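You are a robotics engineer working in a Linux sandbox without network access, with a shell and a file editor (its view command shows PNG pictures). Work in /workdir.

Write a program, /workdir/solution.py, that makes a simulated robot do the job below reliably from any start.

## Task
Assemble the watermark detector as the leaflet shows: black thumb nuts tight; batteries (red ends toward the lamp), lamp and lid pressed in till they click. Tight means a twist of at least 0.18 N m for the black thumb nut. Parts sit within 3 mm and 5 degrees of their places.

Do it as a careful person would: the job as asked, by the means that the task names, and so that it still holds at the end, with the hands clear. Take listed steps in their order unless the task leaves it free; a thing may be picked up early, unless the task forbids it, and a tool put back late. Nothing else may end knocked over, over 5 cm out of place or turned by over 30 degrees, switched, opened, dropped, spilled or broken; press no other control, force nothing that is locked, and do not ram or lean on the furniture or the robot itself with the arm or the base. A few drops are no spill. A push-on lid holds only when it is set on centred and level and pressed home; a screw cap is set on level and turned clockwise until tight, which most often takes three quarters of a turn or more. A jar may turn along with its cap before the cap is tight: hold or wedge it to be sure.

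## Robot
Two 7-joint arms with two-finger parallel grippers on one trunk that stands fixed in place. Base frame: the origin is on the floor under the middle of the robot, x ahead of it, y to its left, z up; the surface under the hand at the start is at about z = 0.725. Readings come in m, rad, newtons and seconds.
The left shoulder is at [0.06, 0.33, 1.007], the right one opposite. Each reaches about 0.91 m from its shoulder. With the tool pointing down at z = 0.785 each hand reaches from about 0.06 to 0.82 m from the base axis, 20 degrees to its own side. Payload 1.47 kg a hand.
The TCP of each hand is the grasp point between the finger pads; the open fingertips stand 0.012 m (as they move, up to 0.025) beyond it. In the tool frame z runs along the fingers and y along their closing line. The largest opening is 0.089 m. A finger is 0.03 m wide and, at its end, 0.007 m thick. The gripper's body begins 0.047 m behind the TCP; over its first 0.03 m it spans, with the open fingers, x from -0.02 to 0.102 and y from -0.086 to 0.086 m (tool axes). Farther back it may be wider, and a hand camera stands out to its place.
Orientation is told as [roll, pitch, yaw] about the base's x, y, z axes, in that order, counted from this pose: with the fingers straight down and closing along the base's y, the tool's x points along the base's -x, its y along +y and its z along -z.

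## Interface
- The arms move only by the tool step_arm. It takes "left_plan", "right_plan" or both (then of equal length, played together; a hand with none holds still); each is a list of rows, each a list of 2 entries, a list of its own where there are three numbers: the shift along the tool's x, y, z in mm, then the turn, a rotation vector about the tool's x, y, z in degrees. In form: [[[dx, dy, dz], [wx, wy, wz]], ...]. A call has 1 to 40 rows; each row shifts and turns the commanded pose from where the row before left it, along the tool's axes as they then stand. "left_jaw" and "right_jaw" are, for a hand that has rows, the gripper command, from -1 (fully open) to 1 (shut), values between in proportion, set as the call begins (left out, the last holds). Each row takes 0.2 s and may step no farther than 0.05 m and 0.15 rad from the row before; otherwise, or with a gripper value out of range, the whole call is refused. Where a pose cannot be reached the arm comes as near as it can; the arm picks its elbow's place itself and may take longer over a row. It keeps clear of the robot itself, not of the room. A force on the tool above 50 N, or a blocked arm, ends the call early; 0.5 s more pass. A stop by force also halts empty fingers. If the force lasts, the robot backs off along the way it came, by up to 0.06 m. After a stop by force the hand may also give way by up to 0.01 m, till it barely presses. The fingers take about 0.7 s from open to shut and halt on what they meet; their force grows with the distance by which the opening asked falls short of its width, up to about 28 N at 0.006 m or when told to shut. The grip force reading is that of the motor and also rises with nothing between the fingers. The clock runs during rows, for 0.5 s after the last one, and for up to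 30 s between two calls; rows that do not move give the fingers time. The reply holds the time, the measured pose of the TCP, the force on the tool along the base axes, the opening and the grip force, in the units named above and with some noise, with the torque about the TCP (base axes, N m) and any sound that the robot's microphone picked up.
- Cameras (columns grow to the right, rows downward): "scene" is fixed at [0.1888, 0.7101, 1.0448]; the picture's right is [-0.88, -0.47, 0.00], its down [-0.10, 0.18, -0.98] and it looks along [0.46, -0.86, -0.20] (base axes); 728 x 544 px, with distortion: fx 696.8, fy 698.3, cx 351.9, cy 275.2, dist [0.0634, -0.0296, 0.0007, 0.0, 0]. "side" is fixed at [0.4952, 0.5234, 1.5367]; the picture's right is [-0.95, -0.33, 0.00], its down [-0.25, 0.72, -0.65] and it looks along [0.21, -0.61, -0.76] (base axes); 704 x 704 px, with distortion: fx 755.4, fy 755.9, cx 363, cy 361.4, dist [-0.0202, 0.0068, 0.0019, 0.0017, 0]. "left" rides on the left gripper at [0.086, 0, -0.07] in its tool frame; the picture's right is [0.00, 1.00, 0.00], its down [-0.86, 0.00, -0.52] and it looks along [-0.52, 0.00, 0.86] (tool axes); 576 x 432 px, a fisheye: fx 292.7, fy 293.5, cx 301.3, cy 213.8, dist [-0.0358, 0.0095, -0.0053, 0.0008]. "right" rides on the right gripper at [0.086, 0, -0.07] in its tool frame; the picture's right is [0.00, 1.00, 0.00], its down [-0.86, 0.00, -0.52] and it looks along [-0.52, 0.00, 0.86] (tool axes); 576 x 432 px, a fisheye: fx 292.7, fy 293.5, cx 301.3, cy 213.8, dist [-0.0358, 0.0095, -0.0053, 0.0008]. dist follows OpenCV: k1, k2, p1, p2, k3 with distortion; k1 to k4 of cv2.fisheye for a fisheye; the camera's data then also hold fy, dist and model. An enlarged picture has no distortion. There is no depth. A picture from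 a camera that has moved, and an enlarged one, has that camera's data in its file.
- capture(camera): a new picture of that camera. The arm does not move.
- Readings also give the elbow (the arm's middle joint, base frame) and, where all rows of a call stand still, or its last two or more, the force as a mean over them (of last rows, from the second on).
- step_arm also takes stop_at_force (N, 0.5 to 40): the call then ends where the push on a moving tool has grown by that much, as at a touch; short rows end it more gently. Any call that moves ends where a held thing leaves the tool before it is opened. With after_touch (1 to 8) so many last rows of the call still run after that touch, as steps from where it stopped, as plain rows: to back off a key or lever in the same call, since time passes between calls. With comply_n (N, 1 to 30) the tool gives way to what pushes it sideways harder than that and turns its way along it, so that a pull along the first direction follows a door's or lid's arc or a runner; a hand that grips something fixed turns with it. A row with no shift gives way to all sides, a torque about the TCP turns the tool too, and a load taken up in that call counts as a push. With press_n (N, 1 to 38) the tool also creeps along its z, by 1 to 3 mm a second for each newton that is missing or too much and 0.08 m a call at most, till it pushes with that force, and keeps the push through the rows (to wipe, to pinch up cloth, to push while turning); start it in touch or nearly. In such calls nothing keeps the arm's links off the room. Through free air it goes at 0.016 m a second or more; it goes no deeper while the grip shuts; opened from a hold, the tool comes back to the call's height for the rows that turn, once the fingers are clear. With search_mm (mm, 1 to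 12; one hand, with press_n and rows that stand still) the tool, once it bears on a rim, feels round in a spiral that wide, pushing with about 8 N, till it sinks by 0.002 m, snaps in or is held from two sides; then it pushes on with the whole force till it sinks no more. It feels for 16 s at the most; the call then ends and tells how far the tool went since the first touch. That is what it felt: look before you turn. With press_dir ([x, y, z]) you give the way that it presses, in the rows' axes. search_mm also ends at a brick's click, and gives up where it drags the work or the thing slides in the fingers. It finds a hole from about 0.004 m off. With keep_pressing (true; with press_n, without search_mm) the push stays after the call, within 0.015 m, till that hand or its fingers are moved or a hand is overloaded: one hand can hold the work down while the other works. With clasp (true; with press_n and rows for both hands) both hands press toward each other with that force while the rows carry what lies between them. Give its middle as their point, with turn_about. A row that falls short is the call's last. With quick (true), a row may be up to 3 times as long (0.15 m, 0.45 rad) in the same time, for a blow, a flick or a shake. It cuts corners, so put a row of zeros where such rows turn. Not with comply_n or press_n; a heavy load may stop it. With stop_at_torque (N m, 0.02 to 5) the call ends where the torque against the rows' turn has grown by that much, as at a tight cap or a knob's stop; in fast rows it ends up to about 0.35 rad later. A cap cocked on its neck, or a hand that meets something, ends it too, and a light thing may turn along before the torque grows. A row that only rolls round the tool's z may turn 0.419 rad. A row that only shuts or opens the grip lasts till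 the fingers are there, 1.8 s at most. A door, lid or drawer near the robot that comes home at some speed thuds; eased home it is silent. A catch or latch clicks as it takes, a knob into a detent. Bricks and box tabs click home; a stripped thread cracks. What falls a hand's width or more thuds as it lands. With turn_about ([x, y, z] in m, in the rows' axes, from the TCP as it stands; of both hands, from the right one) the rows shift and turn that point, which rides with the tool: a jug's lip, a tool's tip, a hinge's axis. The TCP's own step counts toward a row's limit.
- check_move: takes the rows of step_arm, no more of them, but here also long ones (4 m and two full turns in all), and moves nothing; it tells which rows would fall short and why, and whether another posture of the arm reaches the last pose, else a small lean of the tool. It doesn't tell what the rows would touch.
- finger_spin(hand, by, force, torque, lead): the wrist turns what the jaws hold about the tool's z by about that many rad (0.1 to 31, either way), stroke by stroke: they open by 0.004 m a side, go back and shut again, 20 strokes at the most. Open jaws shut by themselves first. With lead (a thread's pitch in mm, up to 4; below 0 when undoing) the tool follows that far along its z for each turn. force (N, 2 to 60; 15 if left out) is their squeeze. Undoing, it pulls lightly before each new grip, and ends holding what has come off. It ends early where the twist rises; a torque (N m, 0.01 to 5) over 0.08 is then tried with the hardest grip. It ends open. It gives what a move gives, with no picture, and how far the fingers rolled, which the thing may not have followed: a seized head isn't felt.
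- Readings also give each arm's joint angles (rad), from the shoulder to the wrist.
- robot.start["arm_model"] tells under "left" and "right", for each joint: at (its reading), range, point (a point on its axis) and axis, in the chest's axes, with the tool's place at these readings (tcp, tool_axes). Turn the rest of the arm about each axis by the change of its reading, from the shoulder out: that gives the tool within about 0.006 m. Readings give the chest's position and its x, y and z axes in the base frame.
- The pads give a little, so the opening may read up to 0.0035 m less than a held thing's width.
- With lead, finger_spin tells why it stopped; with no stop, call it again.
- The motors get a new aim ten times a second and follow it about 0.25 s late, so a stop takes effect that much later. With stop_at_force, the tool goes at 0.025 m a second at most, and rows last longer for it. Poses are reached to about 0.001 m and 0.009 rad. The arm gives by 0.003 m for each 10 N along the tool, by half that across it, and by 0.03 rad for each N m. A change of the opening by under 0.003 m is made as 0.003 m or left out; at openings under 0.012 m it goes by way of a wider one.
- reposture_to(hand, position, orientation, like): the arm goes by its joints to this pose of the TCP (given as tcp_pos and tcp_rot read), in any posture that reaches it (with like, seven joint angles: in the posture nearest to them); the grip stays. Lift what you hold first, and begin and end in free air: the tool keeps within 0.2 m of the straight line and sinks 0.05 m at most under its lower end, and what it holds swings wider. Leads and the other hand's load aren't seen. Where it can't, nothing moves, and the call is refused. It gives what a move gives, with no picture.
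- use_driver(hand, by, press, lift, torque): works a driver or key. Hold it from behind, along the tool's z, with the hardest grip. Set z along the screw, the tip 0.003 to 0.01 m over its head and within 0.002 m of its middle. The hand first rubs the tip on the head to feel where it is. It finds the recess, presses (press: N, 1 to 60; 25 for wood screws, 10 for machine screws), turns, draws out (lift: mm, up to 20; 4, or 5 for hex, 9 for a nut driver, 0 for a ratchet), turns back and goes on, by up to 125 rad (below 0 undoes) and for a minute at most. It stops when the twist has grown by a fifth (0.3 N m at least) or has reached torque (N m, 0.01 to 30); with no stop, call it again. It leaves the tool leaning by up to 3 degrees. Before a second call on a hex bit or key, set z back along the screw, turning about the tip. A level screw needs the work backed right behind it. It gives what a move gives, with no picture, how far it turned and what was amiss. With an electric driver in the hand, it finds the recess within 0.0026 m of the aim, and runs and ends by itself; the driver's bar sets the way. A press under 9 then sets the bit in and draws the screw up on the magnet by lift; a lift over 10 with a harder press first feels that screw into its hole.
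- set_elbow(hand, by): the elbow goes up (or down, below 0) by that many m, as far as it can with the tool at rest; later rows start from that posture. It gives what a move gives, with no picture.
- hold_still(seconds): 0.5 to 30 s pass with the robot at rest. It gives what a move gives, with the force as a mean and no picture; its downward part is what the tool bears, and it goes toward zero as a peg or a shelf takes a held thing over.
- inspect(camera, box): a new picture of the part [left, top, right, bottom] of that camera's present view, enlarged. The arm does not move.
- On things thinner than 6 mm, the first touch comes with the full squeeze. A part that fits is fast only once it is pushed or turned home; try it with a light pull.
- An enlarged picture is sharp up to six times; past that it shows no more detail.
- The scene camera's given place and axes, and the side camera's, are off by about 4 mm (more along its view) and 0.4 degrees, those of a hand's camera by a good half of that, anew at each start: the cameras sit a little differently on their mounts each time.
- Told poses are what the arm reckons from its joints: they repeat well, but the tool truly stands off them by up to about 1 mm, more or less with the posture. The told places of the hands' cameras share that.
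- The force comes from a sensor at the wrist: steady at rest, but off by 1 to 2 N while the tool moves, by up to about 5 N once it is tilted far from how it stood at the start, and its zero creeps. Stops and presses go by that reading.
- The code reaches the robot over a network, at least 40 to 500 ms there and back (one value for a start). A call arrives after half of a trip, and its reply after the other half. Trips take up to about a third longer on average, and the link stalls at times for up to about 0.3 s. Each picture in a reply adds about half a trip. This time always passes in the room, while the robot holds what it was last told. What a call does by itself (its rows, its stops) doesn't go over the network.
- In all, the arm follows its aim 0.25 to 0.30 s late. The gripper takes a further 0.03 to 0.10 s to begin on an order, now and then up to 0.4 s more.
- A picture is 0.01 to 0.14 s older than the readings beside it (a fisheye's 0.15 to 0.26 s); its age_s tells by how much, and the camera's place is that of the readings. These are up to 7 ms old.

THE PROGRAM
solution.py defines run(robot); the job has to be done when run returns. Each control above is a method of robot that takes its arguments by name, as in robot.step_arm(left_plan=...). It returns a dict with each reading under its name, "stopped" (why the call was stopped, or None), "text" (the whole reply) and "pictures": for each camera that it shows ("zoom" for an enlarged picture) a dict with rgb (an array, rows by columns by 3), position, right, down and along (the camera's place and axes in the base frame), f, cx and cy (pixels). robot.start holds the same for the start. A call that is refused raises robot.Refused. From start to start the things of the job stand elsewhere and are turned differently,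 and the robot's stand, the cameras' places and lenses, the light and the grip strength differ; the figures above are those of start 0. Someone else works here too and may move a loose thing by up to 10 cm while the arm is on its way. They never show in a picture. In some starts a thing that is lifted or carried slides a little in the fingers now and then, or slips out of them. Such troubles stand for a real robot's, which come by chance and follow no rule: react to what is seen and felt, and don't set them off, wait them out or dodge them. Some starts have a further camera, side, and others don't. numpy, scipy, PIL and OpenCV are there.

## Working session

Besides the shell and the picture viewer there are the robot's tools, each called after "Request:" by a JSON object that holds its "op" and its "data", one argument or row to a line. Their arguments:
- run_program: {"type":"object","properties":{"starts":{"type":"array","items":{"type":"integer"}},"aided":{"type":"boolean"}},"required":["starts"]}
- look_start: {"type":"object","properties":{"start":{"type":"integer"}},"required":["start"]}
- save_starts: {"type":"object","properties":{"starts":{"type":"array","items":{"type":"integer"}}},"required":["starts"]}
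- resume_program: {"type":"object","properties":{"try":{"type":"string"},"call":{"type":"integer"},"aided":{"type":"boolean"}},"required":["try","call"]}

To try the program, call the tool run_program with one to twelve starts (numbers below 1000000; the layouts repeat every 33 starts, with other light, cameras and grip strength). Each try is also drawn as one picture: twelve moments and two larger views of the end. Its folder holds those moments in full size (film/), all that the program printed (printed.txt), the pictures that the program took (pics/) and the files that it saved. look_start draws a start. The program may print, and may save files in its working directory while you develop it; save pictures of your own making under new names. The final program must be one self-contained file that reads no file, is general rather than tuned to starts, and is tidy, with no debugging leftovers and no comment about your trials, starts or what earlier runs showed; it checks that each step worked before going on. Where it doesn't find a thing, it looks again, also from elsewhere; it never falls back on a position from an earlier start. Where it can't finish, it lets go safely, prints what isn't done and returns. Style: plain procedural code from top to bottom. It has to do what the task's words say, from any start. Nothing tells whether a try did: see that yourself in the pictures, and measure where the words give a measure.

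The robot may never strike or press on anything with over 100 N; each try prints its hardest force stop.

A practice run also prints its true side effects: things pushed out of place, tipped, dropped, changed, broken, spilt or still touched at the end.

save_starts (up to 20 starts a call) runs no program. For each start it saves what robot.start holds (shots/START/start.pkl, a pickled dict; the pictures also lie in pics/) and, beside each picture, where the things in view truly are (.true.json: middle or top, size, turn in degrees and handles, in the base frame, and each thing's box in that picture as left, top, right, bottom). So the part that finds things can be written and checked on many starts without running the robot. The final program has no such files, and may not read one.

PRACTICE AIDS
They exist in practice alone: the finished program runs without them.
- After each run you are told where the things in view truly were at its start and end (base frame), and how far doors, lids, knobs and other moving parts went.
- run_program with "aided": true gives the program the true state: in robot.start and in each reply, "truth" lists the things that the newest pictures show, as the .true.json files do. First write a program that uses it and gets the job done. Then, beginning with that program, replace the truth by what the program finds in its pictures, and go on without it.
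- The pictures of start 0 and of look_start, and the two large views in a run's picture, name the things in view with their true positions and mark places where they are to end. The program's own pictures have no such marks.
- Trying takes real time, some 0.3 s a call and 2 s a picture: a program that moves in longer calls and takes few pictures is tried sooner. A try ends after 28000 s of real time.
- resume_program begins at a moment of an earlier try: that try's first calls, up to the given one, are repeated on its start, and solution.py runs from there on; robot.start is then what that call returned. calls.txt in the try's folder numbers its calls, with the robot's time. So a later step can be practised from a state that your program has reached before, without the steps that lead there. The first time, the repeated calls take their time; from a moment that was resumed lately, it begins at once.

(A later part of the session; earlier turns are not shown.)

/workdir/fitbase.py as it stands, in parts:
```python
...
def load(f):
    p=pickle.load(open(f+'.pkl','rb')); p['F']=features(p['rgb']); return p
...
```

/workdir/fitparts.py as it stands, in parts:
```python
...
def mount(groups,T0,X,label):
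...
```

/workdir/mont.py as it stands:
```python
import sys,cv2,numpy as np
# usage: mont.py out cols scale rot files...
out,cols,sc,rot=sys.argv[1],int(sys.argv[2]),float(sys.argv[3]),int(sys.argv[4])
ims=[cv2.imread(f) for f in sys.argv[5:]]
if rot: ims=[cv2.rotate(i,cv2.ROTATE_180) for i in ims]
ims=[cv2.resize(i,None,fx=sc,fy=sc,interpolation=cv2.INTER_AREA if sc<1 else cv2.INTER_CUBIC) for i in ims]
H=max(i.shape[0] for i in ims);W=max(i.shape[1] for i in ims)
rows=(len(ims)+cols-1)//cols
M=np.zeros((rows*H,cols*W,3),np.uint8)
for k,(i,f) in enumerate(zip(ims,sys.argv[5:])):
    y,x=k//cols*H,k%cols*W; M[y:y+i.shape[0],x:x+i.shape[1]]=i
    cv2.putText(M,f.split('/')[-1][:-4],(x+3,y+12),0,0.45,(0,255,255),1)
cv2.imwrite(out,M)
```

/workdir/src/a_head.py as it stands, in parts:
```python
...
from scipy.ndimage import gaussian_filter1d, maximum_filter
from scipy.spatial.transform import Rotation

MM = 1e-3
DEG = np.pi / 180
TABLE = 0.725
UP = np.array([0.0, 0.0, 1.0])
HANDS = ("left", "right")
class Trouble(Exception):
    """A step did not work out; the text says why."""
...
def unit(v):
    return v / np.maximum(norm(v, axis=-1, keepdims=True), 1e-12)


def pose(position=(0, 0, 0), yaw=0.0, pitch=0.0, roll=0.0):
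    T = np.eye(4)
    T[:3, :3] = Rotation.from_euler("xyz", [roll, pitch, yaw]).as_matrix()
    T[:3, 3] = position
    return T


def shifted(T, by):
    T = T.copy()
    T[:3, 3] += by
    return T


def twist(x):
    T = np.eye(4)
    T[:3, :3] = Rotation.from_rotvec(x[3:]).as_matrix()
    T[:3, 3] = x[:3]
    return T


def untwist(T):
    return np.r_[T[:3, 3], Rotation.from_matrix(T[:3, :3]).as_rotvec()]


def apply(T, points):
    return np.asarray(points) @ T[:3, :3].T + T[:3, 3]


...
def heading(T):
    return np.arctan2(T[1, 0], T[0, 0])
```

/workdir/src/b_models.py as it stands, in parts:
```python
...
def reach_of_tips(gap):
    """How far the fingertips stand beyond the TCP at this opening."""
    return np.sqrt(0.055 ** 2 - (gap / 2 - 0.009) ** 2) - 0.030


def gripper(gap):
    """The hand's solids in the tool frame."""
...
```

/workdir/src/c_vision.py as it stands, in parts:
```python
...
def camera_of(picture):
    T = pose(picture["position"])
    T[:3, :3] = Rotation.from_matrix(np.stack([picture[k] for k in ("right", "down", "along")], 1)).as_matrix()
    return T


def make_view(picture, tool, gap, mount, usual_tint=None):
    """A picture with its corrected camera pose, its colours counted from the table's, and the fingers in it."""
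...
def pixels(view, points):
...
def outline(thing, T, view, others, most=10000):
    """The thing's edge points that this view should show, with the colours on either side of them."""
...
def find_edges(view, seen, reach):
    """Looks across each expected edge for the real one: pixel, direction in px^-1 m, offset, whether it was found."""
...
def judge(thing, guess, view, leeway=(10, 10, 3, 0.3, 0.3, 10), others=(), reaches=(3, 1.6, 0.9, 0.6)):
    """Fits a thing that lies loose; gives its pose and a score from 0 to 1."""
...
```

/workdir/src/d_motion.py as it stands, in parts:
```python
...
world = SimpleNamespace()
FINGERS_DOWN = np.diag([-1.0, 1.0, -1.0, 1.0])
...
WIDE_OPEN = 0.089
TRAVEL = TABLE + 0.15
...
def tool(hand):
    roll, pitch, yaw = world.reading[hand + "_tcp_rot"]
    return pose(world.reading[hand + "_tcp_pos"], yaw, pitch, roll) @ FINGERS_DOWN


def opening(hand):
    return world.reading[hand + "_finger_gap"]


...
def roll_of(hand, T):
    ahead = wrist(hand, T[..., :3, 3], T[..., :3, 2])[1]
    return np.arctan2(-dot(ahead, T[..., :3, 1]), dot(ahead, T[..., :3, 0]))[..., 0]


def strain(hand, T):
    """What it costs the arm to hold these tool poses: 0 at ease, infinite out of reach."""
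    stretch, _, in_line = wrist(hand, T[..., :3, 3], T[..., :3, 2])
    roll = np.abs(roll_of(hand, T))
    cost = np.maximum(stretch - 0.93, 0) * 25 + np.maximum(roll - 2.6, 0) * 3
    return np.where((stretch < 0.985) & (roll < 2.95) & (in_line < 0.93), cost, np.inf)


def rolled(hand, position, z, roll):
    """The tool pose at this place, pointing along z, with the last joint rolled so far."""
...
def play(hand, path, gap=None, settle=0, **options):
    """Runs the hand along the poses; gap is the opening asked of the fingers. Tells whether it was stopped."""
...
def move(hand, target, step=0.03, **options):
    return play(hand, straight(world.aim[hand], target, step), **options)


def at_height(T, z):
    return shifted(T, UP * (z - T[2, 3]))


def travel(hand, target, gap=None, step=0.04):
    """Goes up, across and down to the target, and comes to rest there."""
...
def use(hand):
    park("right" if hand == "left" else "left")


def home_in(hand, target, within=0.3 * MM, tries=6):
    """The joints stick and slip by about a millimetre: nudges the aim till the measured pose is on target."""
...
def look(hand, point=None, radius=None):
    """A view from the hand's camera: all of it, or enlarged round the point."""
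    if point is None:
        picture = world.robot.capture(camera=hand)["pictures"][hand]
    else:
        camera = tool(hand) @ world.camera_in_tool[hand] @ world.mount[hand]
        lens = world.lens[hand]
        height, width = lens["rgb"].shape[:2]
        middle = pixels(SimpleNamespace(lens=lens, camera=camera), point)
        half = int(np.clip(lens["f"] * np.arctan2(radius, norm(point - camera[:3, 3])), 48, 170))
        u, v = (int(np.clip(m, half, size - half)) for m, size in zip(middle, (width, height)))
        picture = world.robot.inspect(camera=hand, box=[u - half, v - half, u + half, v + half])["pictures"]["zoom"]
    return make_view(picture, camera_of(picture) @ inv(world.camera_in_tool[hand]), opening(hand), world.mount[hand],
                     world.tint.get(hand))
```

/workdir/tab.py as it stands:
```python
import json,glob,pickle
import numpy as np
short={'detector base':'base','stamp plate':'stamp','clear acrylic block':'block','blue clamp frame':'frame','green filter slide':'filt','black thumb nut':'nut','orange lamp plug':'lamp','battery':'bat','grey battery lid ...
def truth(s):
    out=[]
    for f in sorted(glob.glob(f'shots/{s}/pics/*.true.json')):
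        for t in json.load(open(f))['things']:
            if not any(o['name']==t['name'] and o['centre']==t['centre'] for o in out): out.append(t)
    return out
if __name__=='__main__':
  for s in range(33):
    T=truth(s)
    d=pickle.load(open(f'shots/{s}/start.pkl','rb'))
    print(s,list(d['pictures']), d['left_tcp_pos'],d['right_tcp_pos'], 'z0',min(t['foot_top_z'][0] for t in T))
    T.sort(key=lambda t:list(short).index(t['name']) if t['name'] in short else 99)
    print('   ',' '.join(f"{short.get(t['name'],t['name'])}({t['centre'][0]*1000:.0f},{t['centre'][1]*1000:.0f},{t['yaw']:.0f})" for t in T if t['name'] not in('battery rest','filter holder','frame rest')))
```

```bash
cd /workdir && python3 - <<'EOF'
s=open('src/d_motion.py').read()
s=s.replace('''    return make_view(picture, camera_of(picture) @ inv(world.camera_in_tool[hand]), opening(hand), world.mount[hand],
                     world.tint.get(hand))
''','''    return make_view(picture, tool(hand), opening(hand), world.mount[hand], world.tint.get(hand))
''')
open('src/d_motion.py','w').write(s)
EOF
cat > src/e_plan.py <<'EOF'
# ---------------------------------------------------------------- choosing grasps

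# seat: the part's middle in the base's frame; rim: how far above its seat it may first touch something;
# drop: how far above its seat the fingers may let go of it. All in millimetres.
Step = namedtuple("Step", "thing seat rim drop clicks")
STEPS = [
    Step(STAMP, (POCKET, 0, PLATE + 4), 16, 0, False),
    Step(BLOCK, (POCKET, 0, PLATE + 18), 8, 0, False),
    Step(FRAME, (POCKET, 0, PLATE + 31), 16, 0, False),
    Step(NUT, (POCKET, -POST, PLATE + 40.5), 10, 0, False),
    Step(NUT, (POCKET, POST, PLATE + 40.5), 10, 0, False),
    Step(FILTER, (SLOT, 0, PLATE + 21), 16, 0, False),
    Step(LAMP, (SOCKET, 0, PLATE + 16), 6, 0, True),
    Step(BATTERY, (TRAY, -9.5, PLATE + 7), 9, 6, True),
    Step(BATTERY, (TRAY, 9.5, PLATE + 7), 9, 6, True),
    Step(LID, (TRAY, 0, PLATE + 9), 14, 0, True),
]
TILTS = np.array([0, 12, -12, 24, -24, 36, -36, 48, -48]) * DEG
PAD = np.array([(x, 0, -z) for x in np.linspace(-15, 15, 16) for z in range(38)]) * MM
CAMERA_AND_WRIST = [box((70, 112), (-22, 22), (-104, -62), "finger"), box((27, 90), (-9, 9), (-150, -85), "finger"),
                    box((-48, 48), (-52, 52), (-300, -130), "finger")]


def seat_of(step):
    return pose(np.array(step.seat) * MM)


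def built(count):
    """The solids of the base with its first parts in, in the base's frame."""
    return [(BASE.solids, np.eye(4))] + [(step.thing.solids, seat_of(step)) for step in STEPS[:count]]


def assembly(count):
    return [(solids, world.base @ T) for solids, T in built(count)]


def clearance(tools, gaps, bodies):
    """The least distance between the hand, at each of these poses and openings, and the bodies."""
    room = np.full(len(tools), np.inf)
    if not bodies:
        return room
    centres = np.array([apply(T, s.centre) for solids, T in bodies for s in solids])
    frames = np.array([T[:3, :3] for solids, T in bodies for _ in solids])
    halves = np.array([s.half for solids, _ in bodies for s in solids])
    gaps = np.broadcast_to(np.round(gaps, 4), room.shape)
    for gap in np.unique(gaps):
        hand = gripper(min(gap, WIDE_OPEN)) + CAMERA_AND_WRIST
        middle, half = np.array([s.centre for s in hand]).T, np.array([s.half for s in hand]).T
        chosen = np.flatnonzero(gaps == gap)
        for some in np.array_split(chosen, 1 + len(chosen) * len(centres) // 4000):
            R, p = tools[some, None, :3, :3], tools[some, None, :3, 3]
            theirs = frames.swapaxes(-1, -2) @ R
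            mine = np.broadcast_to(np.eye(3), theirs.shape)
            crossed = np.cross(mine[..., None, :], theirs[..., None, :, :]).reshape(theirs.shape[:2] + (9, 3))
            axes = np.concatenate([mine, theirs, unit(crossed)], 2)
            apart = axes @ ((centres - p)[..., None, :] @ R).swapaxes(-1, -2) - axes @ middle
            extent = np.abs(axes @ theirs.swapaxes(-1, -2)) @ halves[..., None] + np.abs(axes) @ half
            room[some] = (np.abs(apart) - extent).max(2).min((1, 2))
    return room


def crowding(room, least):
    return np.where(room > least, np.exp(-np.maximum(room - least, 0) / (1.5 * least)), np.inf)


def symmetries(thing):
    """The turns that leave the thing as it was."""
    if thing is NUT:
        return [pose(yaw=a) for a in np.arange(0, 360, 30) * DEG]
    if thing is BATTERY:
        return [pose(roll=a) for a in np.arange(-60, 61, 12) * DEG]
    return [pose(yaw=yaw, roll=roll) for yaw in ([0] if thing is LAMP else [0, np.pi])
            for roll in ([0, np.pi] if thing in (BLOCK, FRAME, FILTER) else [0])]


def grasps(thing, T):
    """Ways to grip the thing as it lies at T: tool poses in its own frame, the widths gripped, and costs."""
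    height = np.abs(T[2, :3]) @ thing.half
    axes = {LAMP.name: (1, 2), BATTERY.name: (0,)}.get(thing.name, range(3))
    lines = [(np.arctan2(T[1, k], T[0, k]) + turn, 2 * thing.half[k], k) for k in axes for turn in (0, np.pi)
             if abs(T[2, k]) < 0.3 and thing.half[k] < 35 * MM]
    if thing is NUT and abs(T[2, 2]) > 0.9:
        lines = [(turn, 2 * thing.half[0], 0) for turn in np.arange(0, 360, 30) * DEG]
    depths = [d * MM for d in (13, 9.5, 6.5, 3) if d * MM < T[2, 3] + height - TABLE - 0.9 * MM][:2]
    rows = []
    for (line, width, k), tilt, depth, aside in product(lines, TILTS, depths, (0, -6, 6) if thing is BATTERY else [0]):
        hand = pose(yaw=line - np.pi / 2, pitch=tilt) @ FINGERS_DOWN
        pad = apply(hand, PAD + UP * reach_of_tips(width))
        lift = height - depth - pad[:, 2].min()
        middle = pad[pad[:, 2] + lift < height].mean(0)
        hand[:3, 3] = T[:3, 3] + [-middle[0], -middle[1], lift] + aside * MM * unit(hand[:3, 0] * [1, 1, 0])
        wanted = 9.5 * MM if thing in (NUT, BATTERY) else depths[0]
        cost = (tilt / 0.6) ** 2 + abs(depth - wanted) * 60 + abs(aside) * 0.03 + (thing is FILTER and k > 0)
        rows.append((inv(T) @ hand, width, cost))
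    if not rows:
        raise Trouble(f"the {thing.name} lies so that the fingers cannot grip it")
    return [np.array(column) for column in zip(*rows)]


def letting_go(width):
    return np.maximum(width + 6 * MM, 14 * MM)


def seatings(number, T):
    """The grasps of a part lying at T with which the fingers have room at its seat."""
    step = STEPS[number]
    key = (number, tuple(np.round(T[2, :3])), round((T[2, 3] - TABLE) / (4 * MM)))
    if key not in world.seatings:
        grip, width, cost = grasps(step.thing, T)
        seats = seat_of(step) @ np.array(symmetries(step.thing))
        tools = seats[:, None] @ grip
        lean = np.arccos(np.clip(-tools[..., 2, 2], -1, 1))
        i, j = np.nonzero((lean < (2 if step.thing is NUT else 50) * DEG) & (np.abs(tools[..., 2, 1]) < 0.1))
        room = clearance(pose(UP * step.drop * MM) @ tools[i, j], letting_go(width[j]), built(number))
        total = cost[j] + (lean[i, j] / 0.6) ** 2 + crowding(room, 0.8 * MM)
        i, j, total = (x[np.isfinite(total)] for x in (i, j, total))
        world.seatings[key] = SimpleNamespace(grip=grip[j], width=width[j], seat=seats[i], cost=total)
    return world.seatings[key]


def effort(hand, tools):
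    """The cost of working at these tool poses and of coming down to them."""
    high = tools.copy()
    high[..., 2, 3] = TRAVEL
    return (strain(hand, tools) + strain(hand, high)) / 2


def surroundings(part=None):
    """What stands on the table apart from the base and this part."""
    return world.leaflets + [(other.bulk, other.pose) for other in world.loose if other is not part] + [
        stand for stand in world.stands if part is None or norm(stand[1][:2, 3] - part.pose[:2, 3]) > 20 * MM]


def nearby(bodies, point, distance=0.25):
    return [(solids, T) for solids, T in bodies
            if any(norm(apply(T, s.centre)[:2] - point[:2]) < distance + norm(s.half) for s in solids)]


def picking_costs(part, T, grip, width):
    bodies = nearby(surroundings(part) + [([box((-103, 103), (-52, 52), (0, 44), "white"),
                                            box((18, 87), (-50, 50), (0, 70), "white")], world.base)], T[:3, 3])
    crowded = crowding(clearance(T @ grip, width + 12 * MM, bodies), 3 * MM)
    return {hand: crowded + effort(hand, T @ grip) for hand in HANDS}


def direct_way(number, part, T, base, picking=None):
    """The cheapest way for one hand to take the part from T to its seat; None if there is none."""
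    ways = seatings(number, T)
    picking = picking or picking_costs(part, T, ways.grip, ways.width)
    tools = base @ ways.seat @ ways.grip
    costs = np.array([ways.cost + picking[hand] + effort(hand, tools) for hand in HANDS])
    open_ways = np.isfinite(costs).any(0)
    costs[:, open_ways] += crowding(clearance(tools[open_ways], ways.width[open_ways] + 6 * MM, world.leaflets), 8 * MM)
    if not np.isfinite(costs).any():
        return None
    h, k = np.unravel_index(costs.argmin(), costs.shape)
    return SimpleNamespace(hand=HANDS[h], grip=ways.grip[k], width=ways.width[k], seat=ways.seat[k], cost=costs[h, k])


EOF
cat > src/f_job.py <<'EOF'
# ---------------------------------------------------------------- the job

def begin(robot):
    world.robot, world.reading = robot, robot.start
    world.aim = {hand: tool(hand) for hand in HANDS}
    world.lens = {hand: robot.start["pictures"][hand] for hand in HANDS}
    world.camera_in_tool = {hand: inv(tool(hand)) @ camera_of(world.lens[hand]) for hand in HANDS}
    world.mount = {hand: np.eye(4) for hand in HANDS}
    world.tint = {hand: make_view(world.lens[hand], tool(hand), WIDE_OPEN, np.eye(4)).table for hand in HANDS}
    world.seatings, world.leaflets, world.stands, world.loose = {}, [], [], []


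def viewpoint(hand, point, distance, roll):
    """The tool pose, fingers down, from which the camera looks straight at the point."""
    T = rolled(hand, point + UP * 0.1, -UP, roll)
    return shifted(T, point - apply(T @ world.camera_in_tool[hand], UP * distance))


def calibrate(hand):
    """Finds how the camera truly sits on the hand, from views of the base from several sides."""
    use(hand)
    middle = apply(world.base, UP * PLATE * MM)
    targets = np.array([viewpoint(hand, middle, 0.24, roll) for roll in np.arange(-2.6, 2.61, 0.2)])
    targets = targets[np.isfinite(strain(hand, targets)) & (clearance(targets, WIDE_OPEN, world.leaflets) > 0.02)]
    if len(targets) < 8:
        return False
    targets = targets[np.linspace(0, len(targets) - 1, 4).astype(int)]
    if roll_of(hand, world.aim[hand]) > 0:
        targets = targets[::-1]
    sights = []
    for target in targets:
        travel(hand, target, WIDE_OPEN)
        view = look(hand, middle, 0.11)
        T, share = fit(BASE, world.base, view, [], (10, 10, 10, 3, 3, 3), (6, 3, 1.6, 0.9, 0.6, 0.6))
        show("cal", view, [(BASE, T)], share)
        if share > 0.5:
            sights.append((view.told, inv(view.camera) @ T))
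    if len(sights) < 3:
        return False

    def misses(x):
        base = pose((x[6], x[7], TABLE), x[8])
        rows = [untwist(inv(base) @ told @ twist(x[:6]) @ seen) / np.repeat([0.4 * MM, 0.003], 3) for told, seen in sights]
        return np.concatenate(rows + [x[:6] / np.repeat([4 * MM, 0.005], 3)])

    x = least_squares(misses, np.r_[np.zeros(6), world.base[:2, 3], heading(world.base)], loss="soft_l1", x_scale=MM).x
    world.mount[hand], world.base = twist(x[:6]), pose((x[6], x[7], TABLE), x[8])
    log("mount", hand, x[:6] * 1000, "res", misses(x)[:-6].reshape(-1, 6))
    return True


def pick(way, part):
    hand, thing = way.hand, part.thing
    use(hand)
    travel(hand, shifted(part.pose @ way.grip, UP * 0.05), min(way.width + 30 * MM, WIDE_OPEN))
    view = look(hand, part.pose[:3, 3], norm(thing.half) + 15 * MM)
    part.pose, score = judge(thing, part.pose, view, (10, 10, 0.2, 0.3, 0.3, 10))
    show("pick", view, [(thing, part.pose)], score)
    target = part.pose @ way.grip
    move(hand, shifted(target, UP * 0.03), gap=way.width + 12 * MM, settle=1)
    if move(hand, shifted(target, UP * MM), 0.005, stop_at_force=6, settle=1):
        raise Trouble(f"the fingers met something on the way down to the {thing.name}")
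    home_in(hand, target, 0.7 * MM, 3)
    play(hand, [], 0.0, settle=1)
    held = inv(tool(hand)) @ part.pose
    log("gap", opening(hand), way.width)
    if abs(opening(hand) - way.width + MM) > 3 * MM:
        raise Trouble(f"the fingers did not close on the {thing.name}")
    usual = inv(way.grip)
    along = untwist(held @ way.grip)
    held = twist(along * [1, 0, 1, 0, 1, 0]) @ usual
    move(hand, shifted(world.aim[hand], UP * 0.02), 0.007)
    return held


def measure(hand, number, held):
    """Sees the held part and the base in one picture; gives the part's pose in the tool frame."""
    step = STEPS[number]
    T = tool(hand) @ held
    view = look(hand, (T[:3, 3] + apply(world.base, np.array(step.seat) * MM)) / 2, 0.065)
    world.base, share = fit(BASE, at_height(world.base, TABLE), view, assembly(number)[1:] + [(step.thing.solids, T)],
                            (3, 3, 0.1, 0.03, 0.03, 2))
    T2, share2 = fit(step.thing, T, view, assembly(number), (2, 1, 0.3, 0.5, 1, 0.5), axes=tool(hand)[:3, :3])
    show("place", view, [(BASE, world.base), (step.thing, T2)], (share, share2), assembly(number)[1:] + [(step.thing.solids, T2)])
    log("  base", world.base[:3, 3] * 1000, heading(world.base) / DEG, "in hand moved", untwist(inv(tool(hand)) @ T2 @ inv(held)) * np.repeat([1000, 57.3], 3))
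    return inv(tool(hand)) @ T2


def seat_error(hand, held, seat):
    return untwist(inv(world.base @ seat_of_plain(seat)) @ tool(hand) @ held @ inv(seat) @ seat_of_plain(seat)) * np.repeat([1000, 57.3], 3)


def seat_of_plain(seat):
    return pose(seat[:3, 3])


def place(way, number, held):
    hand, step = way.hand, STEPS[number]

    def above(height):
        return shifted(world.base @ way.seat @ inv(held), UP * height * MM)

    travel(hand, above(step.rim + 14))
    held = measure(hand, number, held)
    move(hand, above(step.rim + 3), 0.005, settle=2)
    held = measure(hand, number, held)
    home_in(hand, above(step.rim + 2.5))
    log("  over", seat_error(hand, held, way.seat))
    stopped = move(hand, shifted(world.aim[hand], -UP * (step.rim + 4) * MM), 0.002, stop_at_force=5, settle=1)
    log("  down", stopped, seat_error(hand, held, way.seat), world.reading[hand + "_contact_force"])
    return held


EOF
sed -i 's/^from scipy.spatial.transform/from scipy.optimize import least_squares\nfrom scipy.spatial.transform/' src/a_head.py
cat > src/x_debug.py <<'EOF'
import pickle
np.set_printoptions(precision=2, suppress=True, linewidth=200)
SHOWN = [0]


def log(*a):
    print(f"[{world.reading['clock']:.0f}]", *[np.round(x, 4) if isinstance(x, float) else x for x in a])


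def show(name, view, items, score, others=()):
    im = (255 * (view.rgb[..., ::-1] / 255) ** 0.7).astype(np.uint8).copy()
    for th, T in items:
        seen = outline(th, T, view, [o for o in others if o[0] is not th.solids or norm(o[1] - T) > 1e-6] + [view.hand])
        if seen.count < 3:
            continue
        _, _, off, found, px = find_edges(view, seen, 0.6 * MM)
        for a, o, f in zip(pixels(view, seen.place), off, found):
            cv2.circle(im, (int(a[0] * 16), int(a[1] * 16)), 16, (0, 255, 0) if f and abs(o) < max(.35 * MM, .8 * px) else (0, 0, 255), -1, cv2.LINE_AA, 4)
    SHOWN[0] += 1
    name = f"v{SHOWN[0]:03d}_{name}"
    cv2.imwrite(name + ".jpg", im)
    pickle.dump(dict(pic=view.lens, tool=view.tool, gap=2 * (view.hand[0][2].centre[1] * -1 - 0.0035), mount=inv(view.told) @ view.camera, tint=view.table,
                     items=[(th.name, T) for th, T in items]), open(name + ".pkl", "wb"))
    log(name, [th.name for th, _ in items], np.round(score, 2))


def from_truth(robot):
    things = {t.name: t for t in (STAMP, BLOCK, FRAME, NUT, FILTER, LAMP, BATTERY, LID)}
    for t in robot.start["truth"]:
        if t["name"] == BASE.name:
            world.base = pose((*t["centre"][:2], TABLE), t["yaw"] * DEG)
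        if t["name"] in things:
            th = things[t["name"]]
            T = pose((*t["centre"][:2], 0), t["yaw"] * DEG) @ USUAL_REST[th.name]
            h = th.half / MM
            world.loose.append(SimpleNamespace(thing=th, pose=T, bulk=[box((-h[0], h[0]), (-h[1], h[1]), (-30, h[2]), "white")]))


def sounds():
    return [l for l in world.reading["text"].split("\n") if not l.startswith(("left_", "right_", "clock", "chest"))]


EOF
cat > exp.py <<'EOF'
def run(robot):
    begin(robot)
    from_truth(robot)
    for hand in HANDS:
        calibrate(hand)
    for number in range(4):
        step = STEPS[number]
        ways = [(direct_way(number, p, p.pose, world.base), p) for p in world.loose if p.thing is step.thing]
        way, part = min([w for w in ways if w[0]], key=lambda w: w[0].cost)
        log("STEP", step.thing.name, way.hand, way.cost, way.width)
        held = pick(way, part)
        world.loose.remove(part)
        held = place(way, number, held)
        hand = way.hand
        log(sounds())
        if number == 3:
            return
        if seat_error(hand, held, way.seat)[2] > 2:
            play(hand, [], settle=3, press_n=8, search_mm=3, press_dir=list(tool(hand)[2, :3] * -1))
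            log("  search", seat_error(hand, held, way.seat), sounds())
        play(hand, [], letting_go(way.width), settle=2)
        move(hand, shifted(world.aim[hand], UP * 0.05), 0.015, settle=2)
        view = look(hand, apply(world.base, np.array(step.seat) * MM), 0.07)
        world.base, share = fit(BASE, world.base, view, assembly(number + 1)[1:], (3, 3, 0.1, 0.03, 0.03, 2))
        T, s2 = fit(step.thing, world.base @ seat_of(step), view, assembly(number), (3, 3, 3, 3, 3, 3))
        show("after", view, [(BASE, world.base), (step.thing, T)], (share, s2), assembly(number + 1))
        log("  sits", untwist(inv(world.base @ seat_of(step)) @ T) * np.repeat([1000, 57.3], 3))
EOF
cat > build.sh <<'EOF'
#!/bin/bash
cd /workdir; cat src/[a-h]_*.py src/x_debug.py ${1:-exp.py} > solution.py; python3 -m py_compile solution.py
EOF
chmod +x build.sh; ./build.sh
cat > t2.py <<'EOF'
import sys,pickle,time
exec(open('solution.py').read())
from tab import truth
for s in map(int,sys.argv[1:]):
    d=pickle.load(open(f'shots/{s}/start.pkl','rb')); d['truth']=truth(s); r=SimpleNamespace(start=d); begin(r); from_truth(r); t0=time.time(); o=f'{s}'
    for n,step in enumerate(STEPS):
        ws=[direct_way(n,p,p.pose,world.base) for p in world.loose if p.thing is step.thing]
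        o+=' |'+step.thing.name.split()[-1][:3]+' '+','.join('--' if w is None else f'{w.hand[0]}{w.cost:.1f}' for w in ws)
    print(o,[len(v.cost) for v in world.seatings.values()] if s==0 else '',f'{time.time()-t0:.1f}s')
EOF
python3 t2.py $(seq 0 32)
```

```text
0 |pla -- |blo r4.4 |fra -- |nut --,-- |nut --,-- |sli l1.6 |plu -- |bat l1.6,l1.6 |bat l0.7,l0.8 |lid r0.2 [32, 72, 72, 288, 288, 136, 32, 266, 266, 64] 1.3s
1 |pla r0.7 |blo r0.5 |fra r0.3 |nut --,-- |nut --,-- |sli l2.9 |plu l1.2 |bat l0.5,l0.5 |bat l0.5,l0.5 |lid l0.3  1.2s
2 |pla l0.6 |blo l0.2 |fra r0.8 |nut r0.9,r1.1 |nut r0.8,r1.0 |sli l1.7 |plu l0.1 |bat l0.5,l1.0 |bat l0.6,l1.2 |lid l0.5  1.2s
3 |pla r0.3 |blo r0.3 |fra r0.0 |nut l0.1,r0.1 |nut l0.1,r0.1 |sli l0.8 |plu l0.1 |bat l0.2,l0.2 |bat l0.2,l0.3 |lid l0.3  1.2s
4 |pla l0.5 |blo r0.4 |fra r0.1 |nut l0.1,-- |nut r0.1,-- |sli l0.8 |plu l0.1 |bat l0.3,l0.2 |bat l0.4,l0.3 |lid l0.2  1.0s
5 |pla l0.3 |blo l0.3 |fra r0.0 |nut r0.1,r0.1 |nut r0.1,r0.1 |sli l0.8 |plu l0.1 |bat l0.2,l0.2 |bat l0.2,l0.2 |lid r0.2  1.0s
6 |pla l0.3 |blo l0.2 |fra r0.1 |nut l0.1,-- |nut l0.1,-- |sli l0.9 |plu l0.1 |bat l0.2,l0.2 |bat l0.2,l0.3 |lid l0.2  1.0s
7 |pla l4.7 |blo r0.3 |fra r0.0 |nut r0.6,r0.1 |nut r0.9,r0.4 |sli l1.1 |plu l0.1 |bat l0.2,l0.2 |bat l0.2,l0.3 |lid l0.2  1.0s
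8 |pla -- |blo r1.8 |fra r2.0 |nut --,-- |nut --,-- |sli l2.4 |plu l0.3 |bat l0.2,l0.2 |bat l0.2,l0.3 |lid l0.2  1.1s
9 |pla -- |blo r0.3 |fra r0.3 |nut --,-- |nut r0.1,r0.1 |sli l1.8 |plu -- |bat --,-- |bat l4.1,-- |lid r1.4  1.1s
10 |pla l0.3 |blo r0.3 |fra r0.2 |nut --,-- |nut r0.1,-- |sli l1.1 |plu l0.1 |bat l0.2,l0.2 |bat l0.2,l0.2 |lid l0.2  1.2s
11 |pla r0.3 |blo r0.3 |fra r0.1 |nut r0.1,r0.1 |nut r0.1,r0.1 |sli l2.5 |plu -- |bat l1.4,l1.4 |bat l2.1,l2.1 |lid l4.6  1.0s
12 |pla l0.3 |blo r1.0 |fra r1.0 |nut l0.8,-- |nut l0.8,-- |sli l0.8 |plu l0.1 |bat l1.0,l0.9 |bat l1.0,l0.8 |lid l0.2  1.1s
13 |pla l0.4 |blo r0.3 |fra r0.3 |nut r0.1,r0.1 |nut r0.3,r0.4 |sli l1.0 |plu l1.1 |bat l0.3,l0.3 |bat l0.4,l0.4 |lid l0.2  1.1s
14 |pla r0.5 |blo r0.2 |fra r0.3 |nut r0.1,r0.1 |nut r0.1,r0.1 |sli l0.8 |plu -- |bat l0.5,l0.5 |bat l0.8,l0.8 |lid r0.2  1.2s
15 |pla l0.3 |blo r0.3 |fra r0.1 |nut r0.1,r0.1 |nut r0.1,r0.1 |sli l1.2 |plu r0.8 |bat r3.1,-- |bat r2.9,-- |lid r0.4  1.2s
16 |pla l0.5 |blo r0.2 |fra r0.0 |nut r0.1,r0.1 |nut r0.1,r0.1 |sli l0.8 |plu l0.2 |bat l0.2,l0.3 |bat l0.2,l0.4 |lid l0.2  1.0s
17 |pla l0.3 |blo r1.0 |fra -- |nut l0.2,-- |nut l0.1,-- |sli l1.1 |plu l0.1 |bat l0.5,l0.5 |bat l0.5,l0.5 |lid r0.3  0.7s
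18 |pla l3.0 |blo r0.2 |fra r0.0 |nut l0.5,r0.1 |nut l0.5,r0.1 |sli l0.8 |plu l0.1 |bat l0.2,l0.2 |bat l0.2,l0.3 |lid l0.2  0.7s
19 |pla r1.1 |blo r0.4 |fra r0.4 |nut --,-- |nut --,-- |sli l1.1 |plu l1.5 |bat l0.2,l0.2 |bat l0.2,l0.3 |lid l0.2  1.0s
20 |pla l0.3 |blo r1.5 |fra l1.0 |nut --,l0.1 |nut --,l0.1 |sli l2.0 |plu l0.1 |bat l0.7,l1.0 |bat l0.8,l1.1 |lid l0.3  0.8s
21 |pla r0.3 |blo r0.2 |fra r0.0 |nut r0.1,r1.1 |nut r0.1,r1.1 |sli l1.1 |plu -- |bat l0.3,l0.3 |bat l0.4,l0.4 |lid l0.2  0.7s
22 |pla r0.5 |blo r0.2 |fra r0.0 |nut r0.1,r0.1 |nut r0.1,r0.1 |sli r0.8 |plu l1.2 |bat l0.5,l0.5 |bat l0.5,l0.5 |lid r0.2  0.7s
23 |pla r0.3 |blo r0.2 |fra r0.3 |nut r0.1,r0.1 |nut r0.1,r0.1 |sli l1.7 |plu l0.1 |bat l0.2,l0.2 |bat l0.2,l0.2 |lid r0.3  0.7s
24 |pla l0.3 |blo l0.2 |fra r0.0 |nut r0.1,l0.1 |nut r0.1,l0.1 |sli l0.8 |plu l0.1 |bat l0.2,l0.2 |bat l0.2,l0.2 |lid r0.2  0.7s
25 |pla r0.3 |blo r0.3 |fra r0.1 |nut r0.1,r0.1 |nut r0.4,r0.4 |sli l1.1 |plu l0.3 |bat l0.2,l0.5 |bat l0.4,l0.6 |lid l0.2  0.7s
26 |pla l0.3 |blo r0.2 |fra r0.0 |nut r0.2,r0.1 |nut r0.2,r0.1 |sli l0.8 |plu r0.1 |bat l0.8,l0.8 |bat r1.2,l1.3 |lid r0.2  0.7s
27 |pla r0.3 |blo r0.2 |fra r0.3 |nut r1.2,r0.1 |nut r1.2,r0.1 |sli r1.8 |plu r0.1 |bat --,-- |bat --,-- |lid r0.4  1.2s
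28 |pla l0.3 |blo r0.3 |fra r0.0 |nut r0.1,-- |nut r0.1,-- |sli l1.0 |plu l0.1 |bat l0.2,l0.2 |bat l0.2,l0.2 |lid l0.3  1.1s
29 |pla r0.3 |blo r0.2 |fra r0.0 |nut r0.1,r0.1 |nut r0.1,r0.1 |sli l2.2 |plu r0.1 |bat --,-- |bat --,-- |lid r0.3  1.1s
30 |pla r0.6 |blo r0.5 |fra r1.3 |nut r0.1,r0.1 |nut --,-- |sli l1.8 |plu l2.1 |bat l0.5,l0.5 |bat l0.5,l0.5 |lid l1.1  1.1s
31 |pla r2.9 |blo r0.8 |fra r0.8 |nut l0.1,-- |nut l0.1,r0.9 |sli l0.9 |plu l0.1 |bat --,-- |bat --,-- |lid l0.2  1.1s
32 |pla l0.3 |blo r0.2 |fra r0.0 |nut l0.1,r0.1 |nut l0.1,r0.1 |sli l0.9 |plu l0.1 |bat l0.3,l0.2 |bat l0.4,l0.2 |lid l0.2  1.1s
```

Request:
{"op": "run_program", "data": {
  "starts": [24],
  "aided": true
}}

```text
start 24: the program crashed; ended at 120 s after 40 calls; force stops 0; side effects: none; picture: runs/011_start24/film.png
truly, at the start (base frame, m): detector base middle [0.459, 0.079, 0.758], turned 20.0 degrees; stamp plate middle [0.46, -0.136, 0.729], turned -55.0 degrees; clear acrylic block middle [0.357, -0.169, 0.735], turned -96.0 degrees; blue clamp frame middle [0.599, -0.07, 0.74], turned -63.0 degrees; green filter slide middle [0.614, 0.291, 0.756], turned -115.0 degrees; black thumb nut middle [0.576, -0.146, 0.731], turned 3.0 degrees; black thumb nut middle [0.463, -0.038, 0.731], turned 83.0 degrees; orange lamp plug middle [0.628, 0.127, 0.741], turned -95.0 degrees; battery middle [0.446, 0.324, 0.736], turned -79.0 degrees; battery middle [0.497, 0.334, 0.736], turned -79.0 degrees; grey battery lid middle [0.366, 0.239, 0.734], turned 11.0 degrees; filter holder middle [0.614, 0.291, 0.735], turned -25.0 degrees; battery rest middle [0.47, 0.329, 0.729], turned -79.0 degrees; frame rest middle [0.599, -0.07, 0.731], turned -63.0 degrees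; purple index tab middle [0.495, -0.355, 0.738], turned -81.0 degrees; orange index tab middle [0.42, -0.355, 0.738], turned -99.0 degrees
truly, at the end (base frame, m): detector base middle [0.456, 0.083, 0.758], turned 20.0 degrees; stamp plate middle [0.515, 0.104, 0.751], turned 20.0 degrees; clear acrylic block middle [0.357, -0.169, 0.735], turned -96.0 degrees; blue clamp frame middle [0.599, -0.07, 0.74], turned -63.0 degrees; green filter slide middle [0.614, 0.291, 0.756], turned -115.0 degrees; black thumb nut middle [0.576, -0.146, 0.731], turned 3.0 degrees; black thumb nut middle [0.463, -0.038, 0.731], turned 83.0 degrees; orange lamp plug middle [0.628, 0.127, 0.741], turned -95.0 degrees; battery middle [0.446, 0.324, 0.736], turned -79.0 degrees; battery middle [0.497, 0.334, 0.736], turned -79.0 degrees; grey battery lid middle [0.366, 0.239, 0.734], turned 11.0 degrees; orange index tab middle [0.42, -0.355, 0.738], turned -99.0 degrees; purple index tab middle [0.495, -0.355, 0.738], turned -81.0 degrees; green index tab middle [0.42, -0.42, 0.738], turned -88.0 degrees; frame rest middle [0.599, -0.07, 0.731], turned -63.0 degrees; comb rail middle [0.49, -0.493, 0.759], turned 0.0 degrees
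3
[28] v003_cal ['detector base'] 0.68
[33] v004_cal ['detector base'] 0.76
[33] mount left [-0.2   1.41 -4.52  3.27  0.83  0.6 ] res [[ 0.35  0.16 -0.12 -0.11 -0.87 -0.05]
 [-0.57  0.1  -1.21 -0.29 -0.73  0.09]
 [ 0.22 -0.35  0.44 -0.05 -0.55  0.06]
 [-0.04  0.08  0.45 -1.5  -0.53 -0.1 ]]
[46] v005_cal ['detector base'] 0.81
[50] v006_cal ['detector base'] 0.75
[56] v007_cal ['detector base'] 0.78
[61] v008_cal ['detector base'] 0.74
[61] mount right [ 1.47 -0.75  1.11  4.51  1.98  0.9 ] res [[-0.42  0.05  0.37  0.19 -0.62 -0.08]
 [-0.14 -0.12 -0.39 -0.17 -0.77  0.16]
 [ 0.16 -0.29 -0.34 -0.04 -0.1   0.62]
 [ 0.41  0.37  0.4  -0.92 -1.42 -0.75]]
[61] STEP stamp plate left 0.3115 0.04
[71] v009_pick ['stamp plate'] 0.77
[77] gap 0.0401 0.04
[84] v010_place ['detector base', 'stamp plate'] [0.75 0.25]
[84]   base [459.55  80.16 725.03] 19.3544 in hand moved [-0.45 -1.16 -0.07 -0.13 -0.86  0.22]
[86] v011_place ['detector base', 'stamp plate'] [0.74 0.36]
[86]   base [459.48  80.24 725.03] 19.3143 in hand moved [ 0.27  0.02  0.27 -0.05  3.21 -0.03]
[90]   over [ 0.03 -0.09 18.67  0.12  0.18  0.15]
[93]   down True [ 0.15 -0.39  6.57  0.    0.18  0.1 ] [0.6, -0.9, 0.9]
[93] ["left joints allow a turn about the tool's z of: [2.967, -4.538]", "stopped in row 9 (left hand): the force on the tool changed by as much as was asked; the commanded pose now lies on the row's line, as far along as the tool got"]
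[110]   search [-1.04  4.58  4.97 -0.    0.35  0.79] ["left joints allow a turn about the tool's z of: [2.967, -4.538]", 'the left tool went since the first touch: [-0.0033, 0.0041, -0.0013]']
[114] v012_after ['detector base', 'stamp plate'] [0.79 0.98]
[114]   sits [ 0.26 -0.32  0.58 -0.77 -0.03  0.35]
[114] STEP clear acrylic block left 0.2425 0.04
Traceback (most recent call last):
  File "solution.py", line 983, in run
    held = pick(way, part)
  File "solution.py", line 872, in pick
    travel(hand, shifted(part.pose @ way.grip, UP * 0.05), min(way.width + 30 * MM, WIDE_OPEN))
    ~~~~~~^^^^^^^^^^^^^^^^^^^^^^^^^^^^^^^^^^^^^^^^^^^^^^^^^^^^^^^^^^^^^^^^^^^^^^^^^^^^^^^^^^^^^
  File "solution.py", line 617, in travel
    raise Trouble(f"the {hand} hand did not get where it was sent")
<run_path>.Trouble: the left hand did not get where it was sent
```

```bash
cd /workdir && python3 mont.py /tmp/m.png 2 1 0 runs/011_start24/v009*.jpg runs/011_start24/v01[0-2]*.jpg; tail -5 runs/011_start24/calls.txt
```

```text
36 110.0 s step_arm
37 112.2 s step_arm
38 114.2 s step_arm
39 114.5 s inspect
40 119.6 s step_arm
```

View /tmp/m.png

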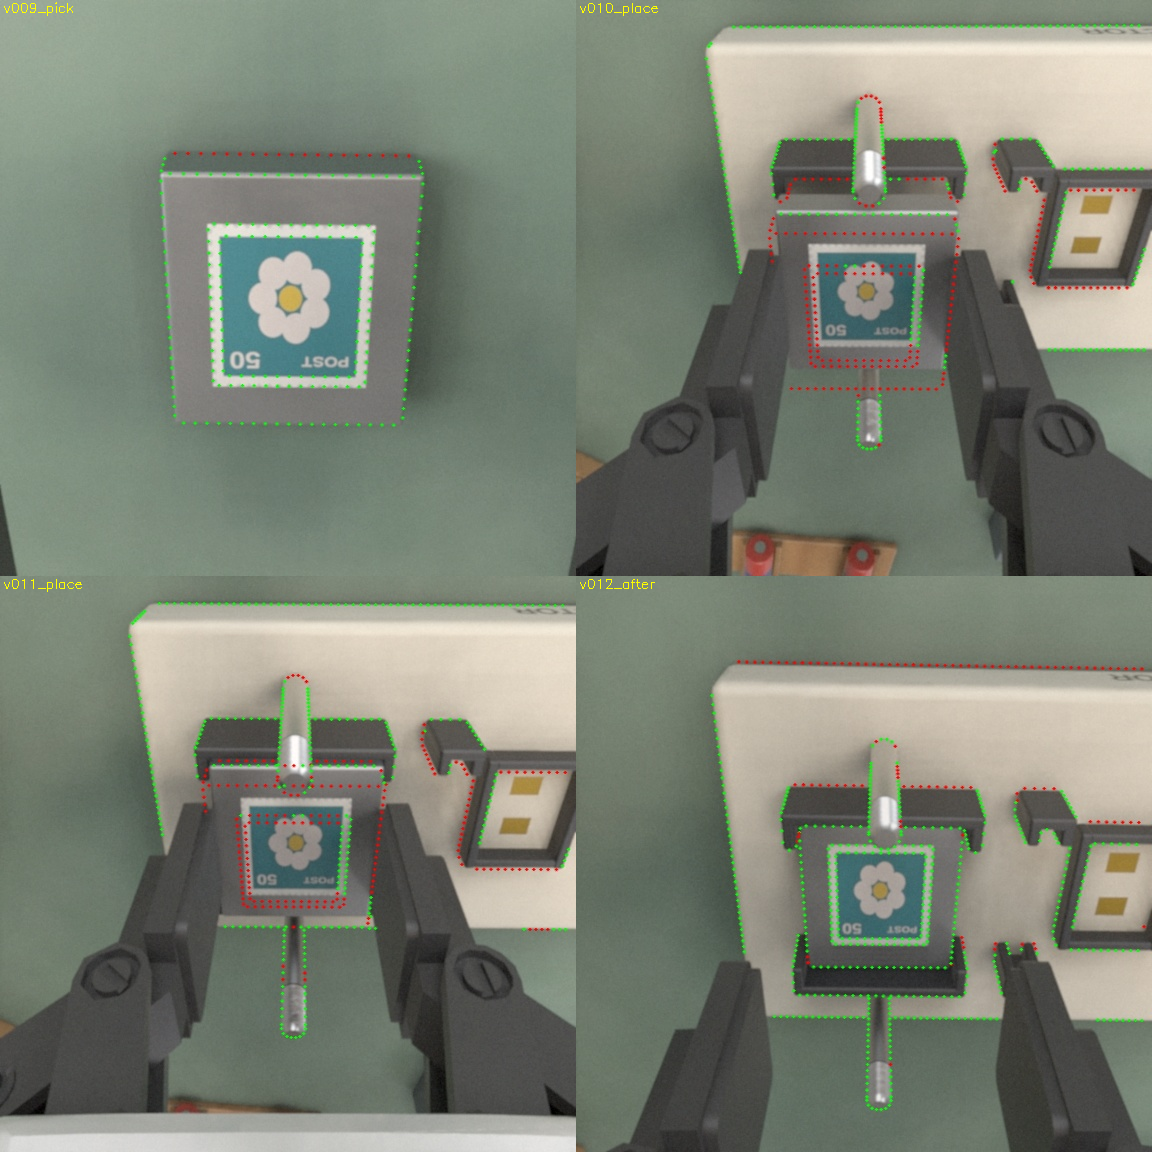

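View /workdir/runs/011_start24/film.png

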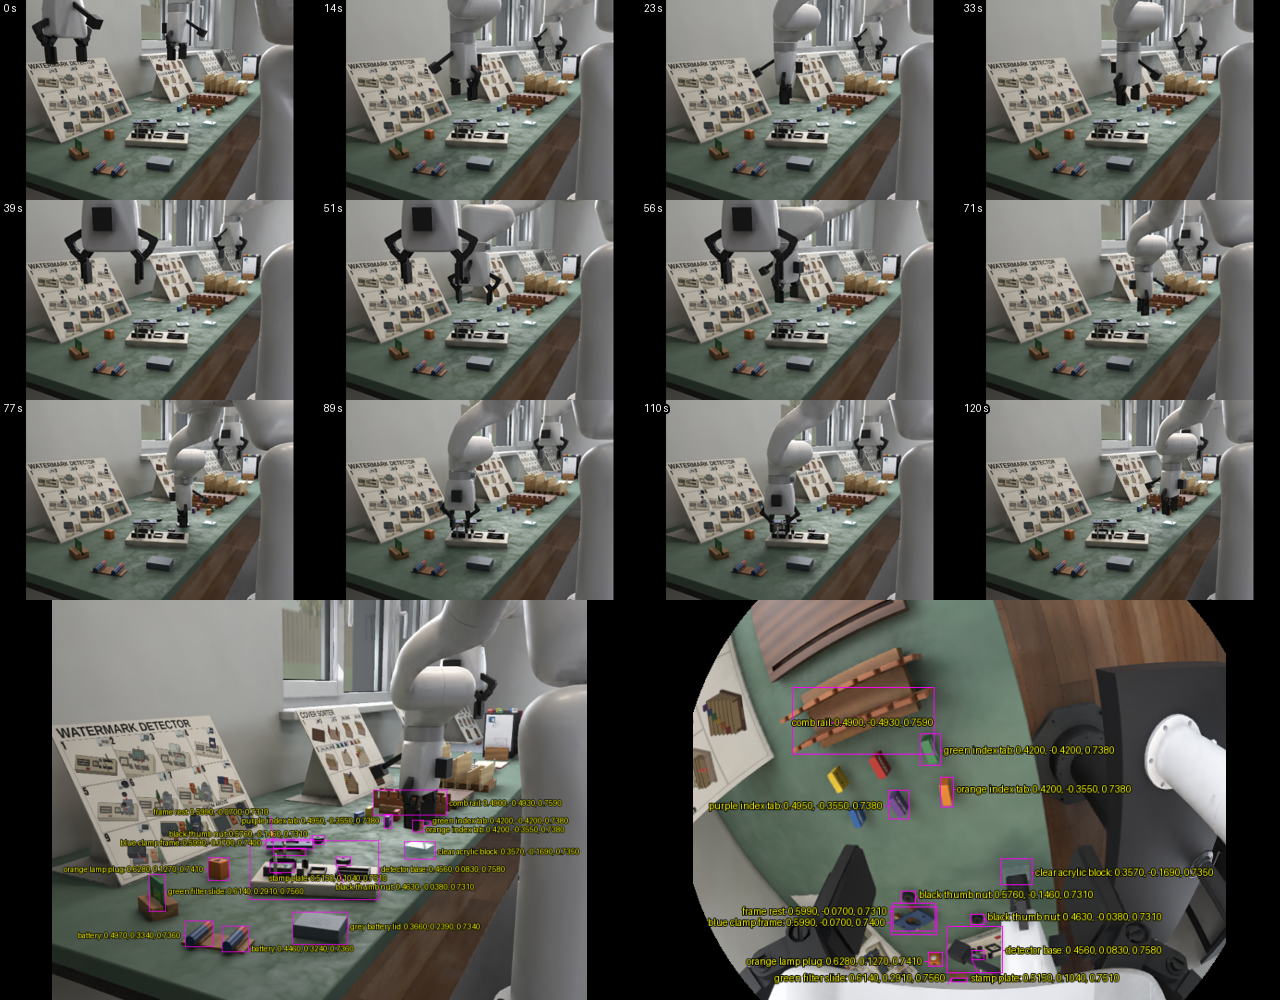

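```bash
cd /workdir && cat > /tmp/a.py <<'EOF'
import sys,pickle,time
sys.path.insert(0,'/workdir')
exec(open('solution.py').read())
from tab import truth
d=pickle.load(open(f'shots/24/start.pkl','rb')); d['truth']=truth(24); r=SimpleNamespace(start=d); begin(r); from_truth(r)
p=[p for p in world.loose if p.thing is STAMP][0]
w=direct_way(0,p,p.pose,world.base); print(w.grip*1000, w.cost)
for f in ('v009_pick','v010_place','v012_after'):
    q=pickle.load(open(f'runs/011_start24/{f}.pkl','rb')); print(q['tool'][:3,3]*1000,[(n,T[:3,3]*1000) for n,T in q['items']])
q=pickle.load(open(f'runs/011_start24/v010_place.pkl','rb'))
v=make_view(q['pic'],q['tool'],0.04,q['mount'],q['tint'])
T=q['items'][1][1]
T2,s=fit(STAMP,shifted(T,-UP*0.006),v,[],(3,3,3,3,3,3)); print(s,untwist(inv(q['tool'])@T2)*1000)
EOF
python3 /tmp/a.py; ls runs/011_start24 runs/011_start24/film; sed -n 20,36p runs/011_start24/calls.txt
```

```text
[[    0.   -1000.       0.      -0.  ]
 [-1000.      -0.       0.       0.  ]
 [    0.       0.   -1000.      21.39]
 [    0.       0.       0.    1000.  ]] 0.31149945481166114
[ 459.7 -136.   798.6] [('stamp plate', array([ 460.92, -135.6 ,  729.12]))]
[518.4 101.3 800.2] [('detector base', array([459.55,  80.16, 725.03])), ('stamp plate', array([519.24, 102.45, 779.6 ]))]
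[515.4 100.9 825. ] [('detector base', array([456.15,  83.25, 725.01])), ('stamp plate', array([515.37, 104.04, 751.59]))]
0.8615384615384616 [    1.5     -0.53    25.16 -2214.36  2202.33   -28.17]
runs/011_start24:
calls.txt
film
film.png
pics
printed.txt
solution.py
v001_cal.jpg
v001_cal.pkl
v002_cal.jpg
v002_cal.pkl
v003_cal.jpg
v003_cal.pkl
v004_cal.jpg
v004_cal.pkl
v005_cal.jpg
v005_cal.pkl
v006_cal.jpg
v006_cal.pkl
v007_cal.jpg
v007_cal.pkl
v008_cal.jpg
v008_cal.pkl
v009_pick.jpg
v009_pick.pkl
v010_place.jpg
v010_place.pkl
v011_place.jpg
v011_place.pkl
v012_after.jpg
v012_after.pkl

runs/011_start24/film:
00_0s.png
01_14s.png
02_23s.png
03_33s.png
04_39s.png
05_51s.png
06_56s.png
07_71s.png
08_77s.png
09_89s.png
10_110s.png
11_120s.png
20 65.9 s step_arm
21 71.0 s step_arm
22 71.2 s inspect
23 72.5 s step_arm
24 74.7 s step_arm
25 75.9 s step_arm
26 77.1 s step_arm
27 78.5 s step_arm
28 83.8 s step_arm
29 84.1 s inspect
30 86.1 s step_arm
31 86.3 s inspect
32 87.8 s step_arm
33 88.9 s step_arm
34 90.1 s step_arm
35 92.6 s step_arm
36 110.0 s step_arm
```

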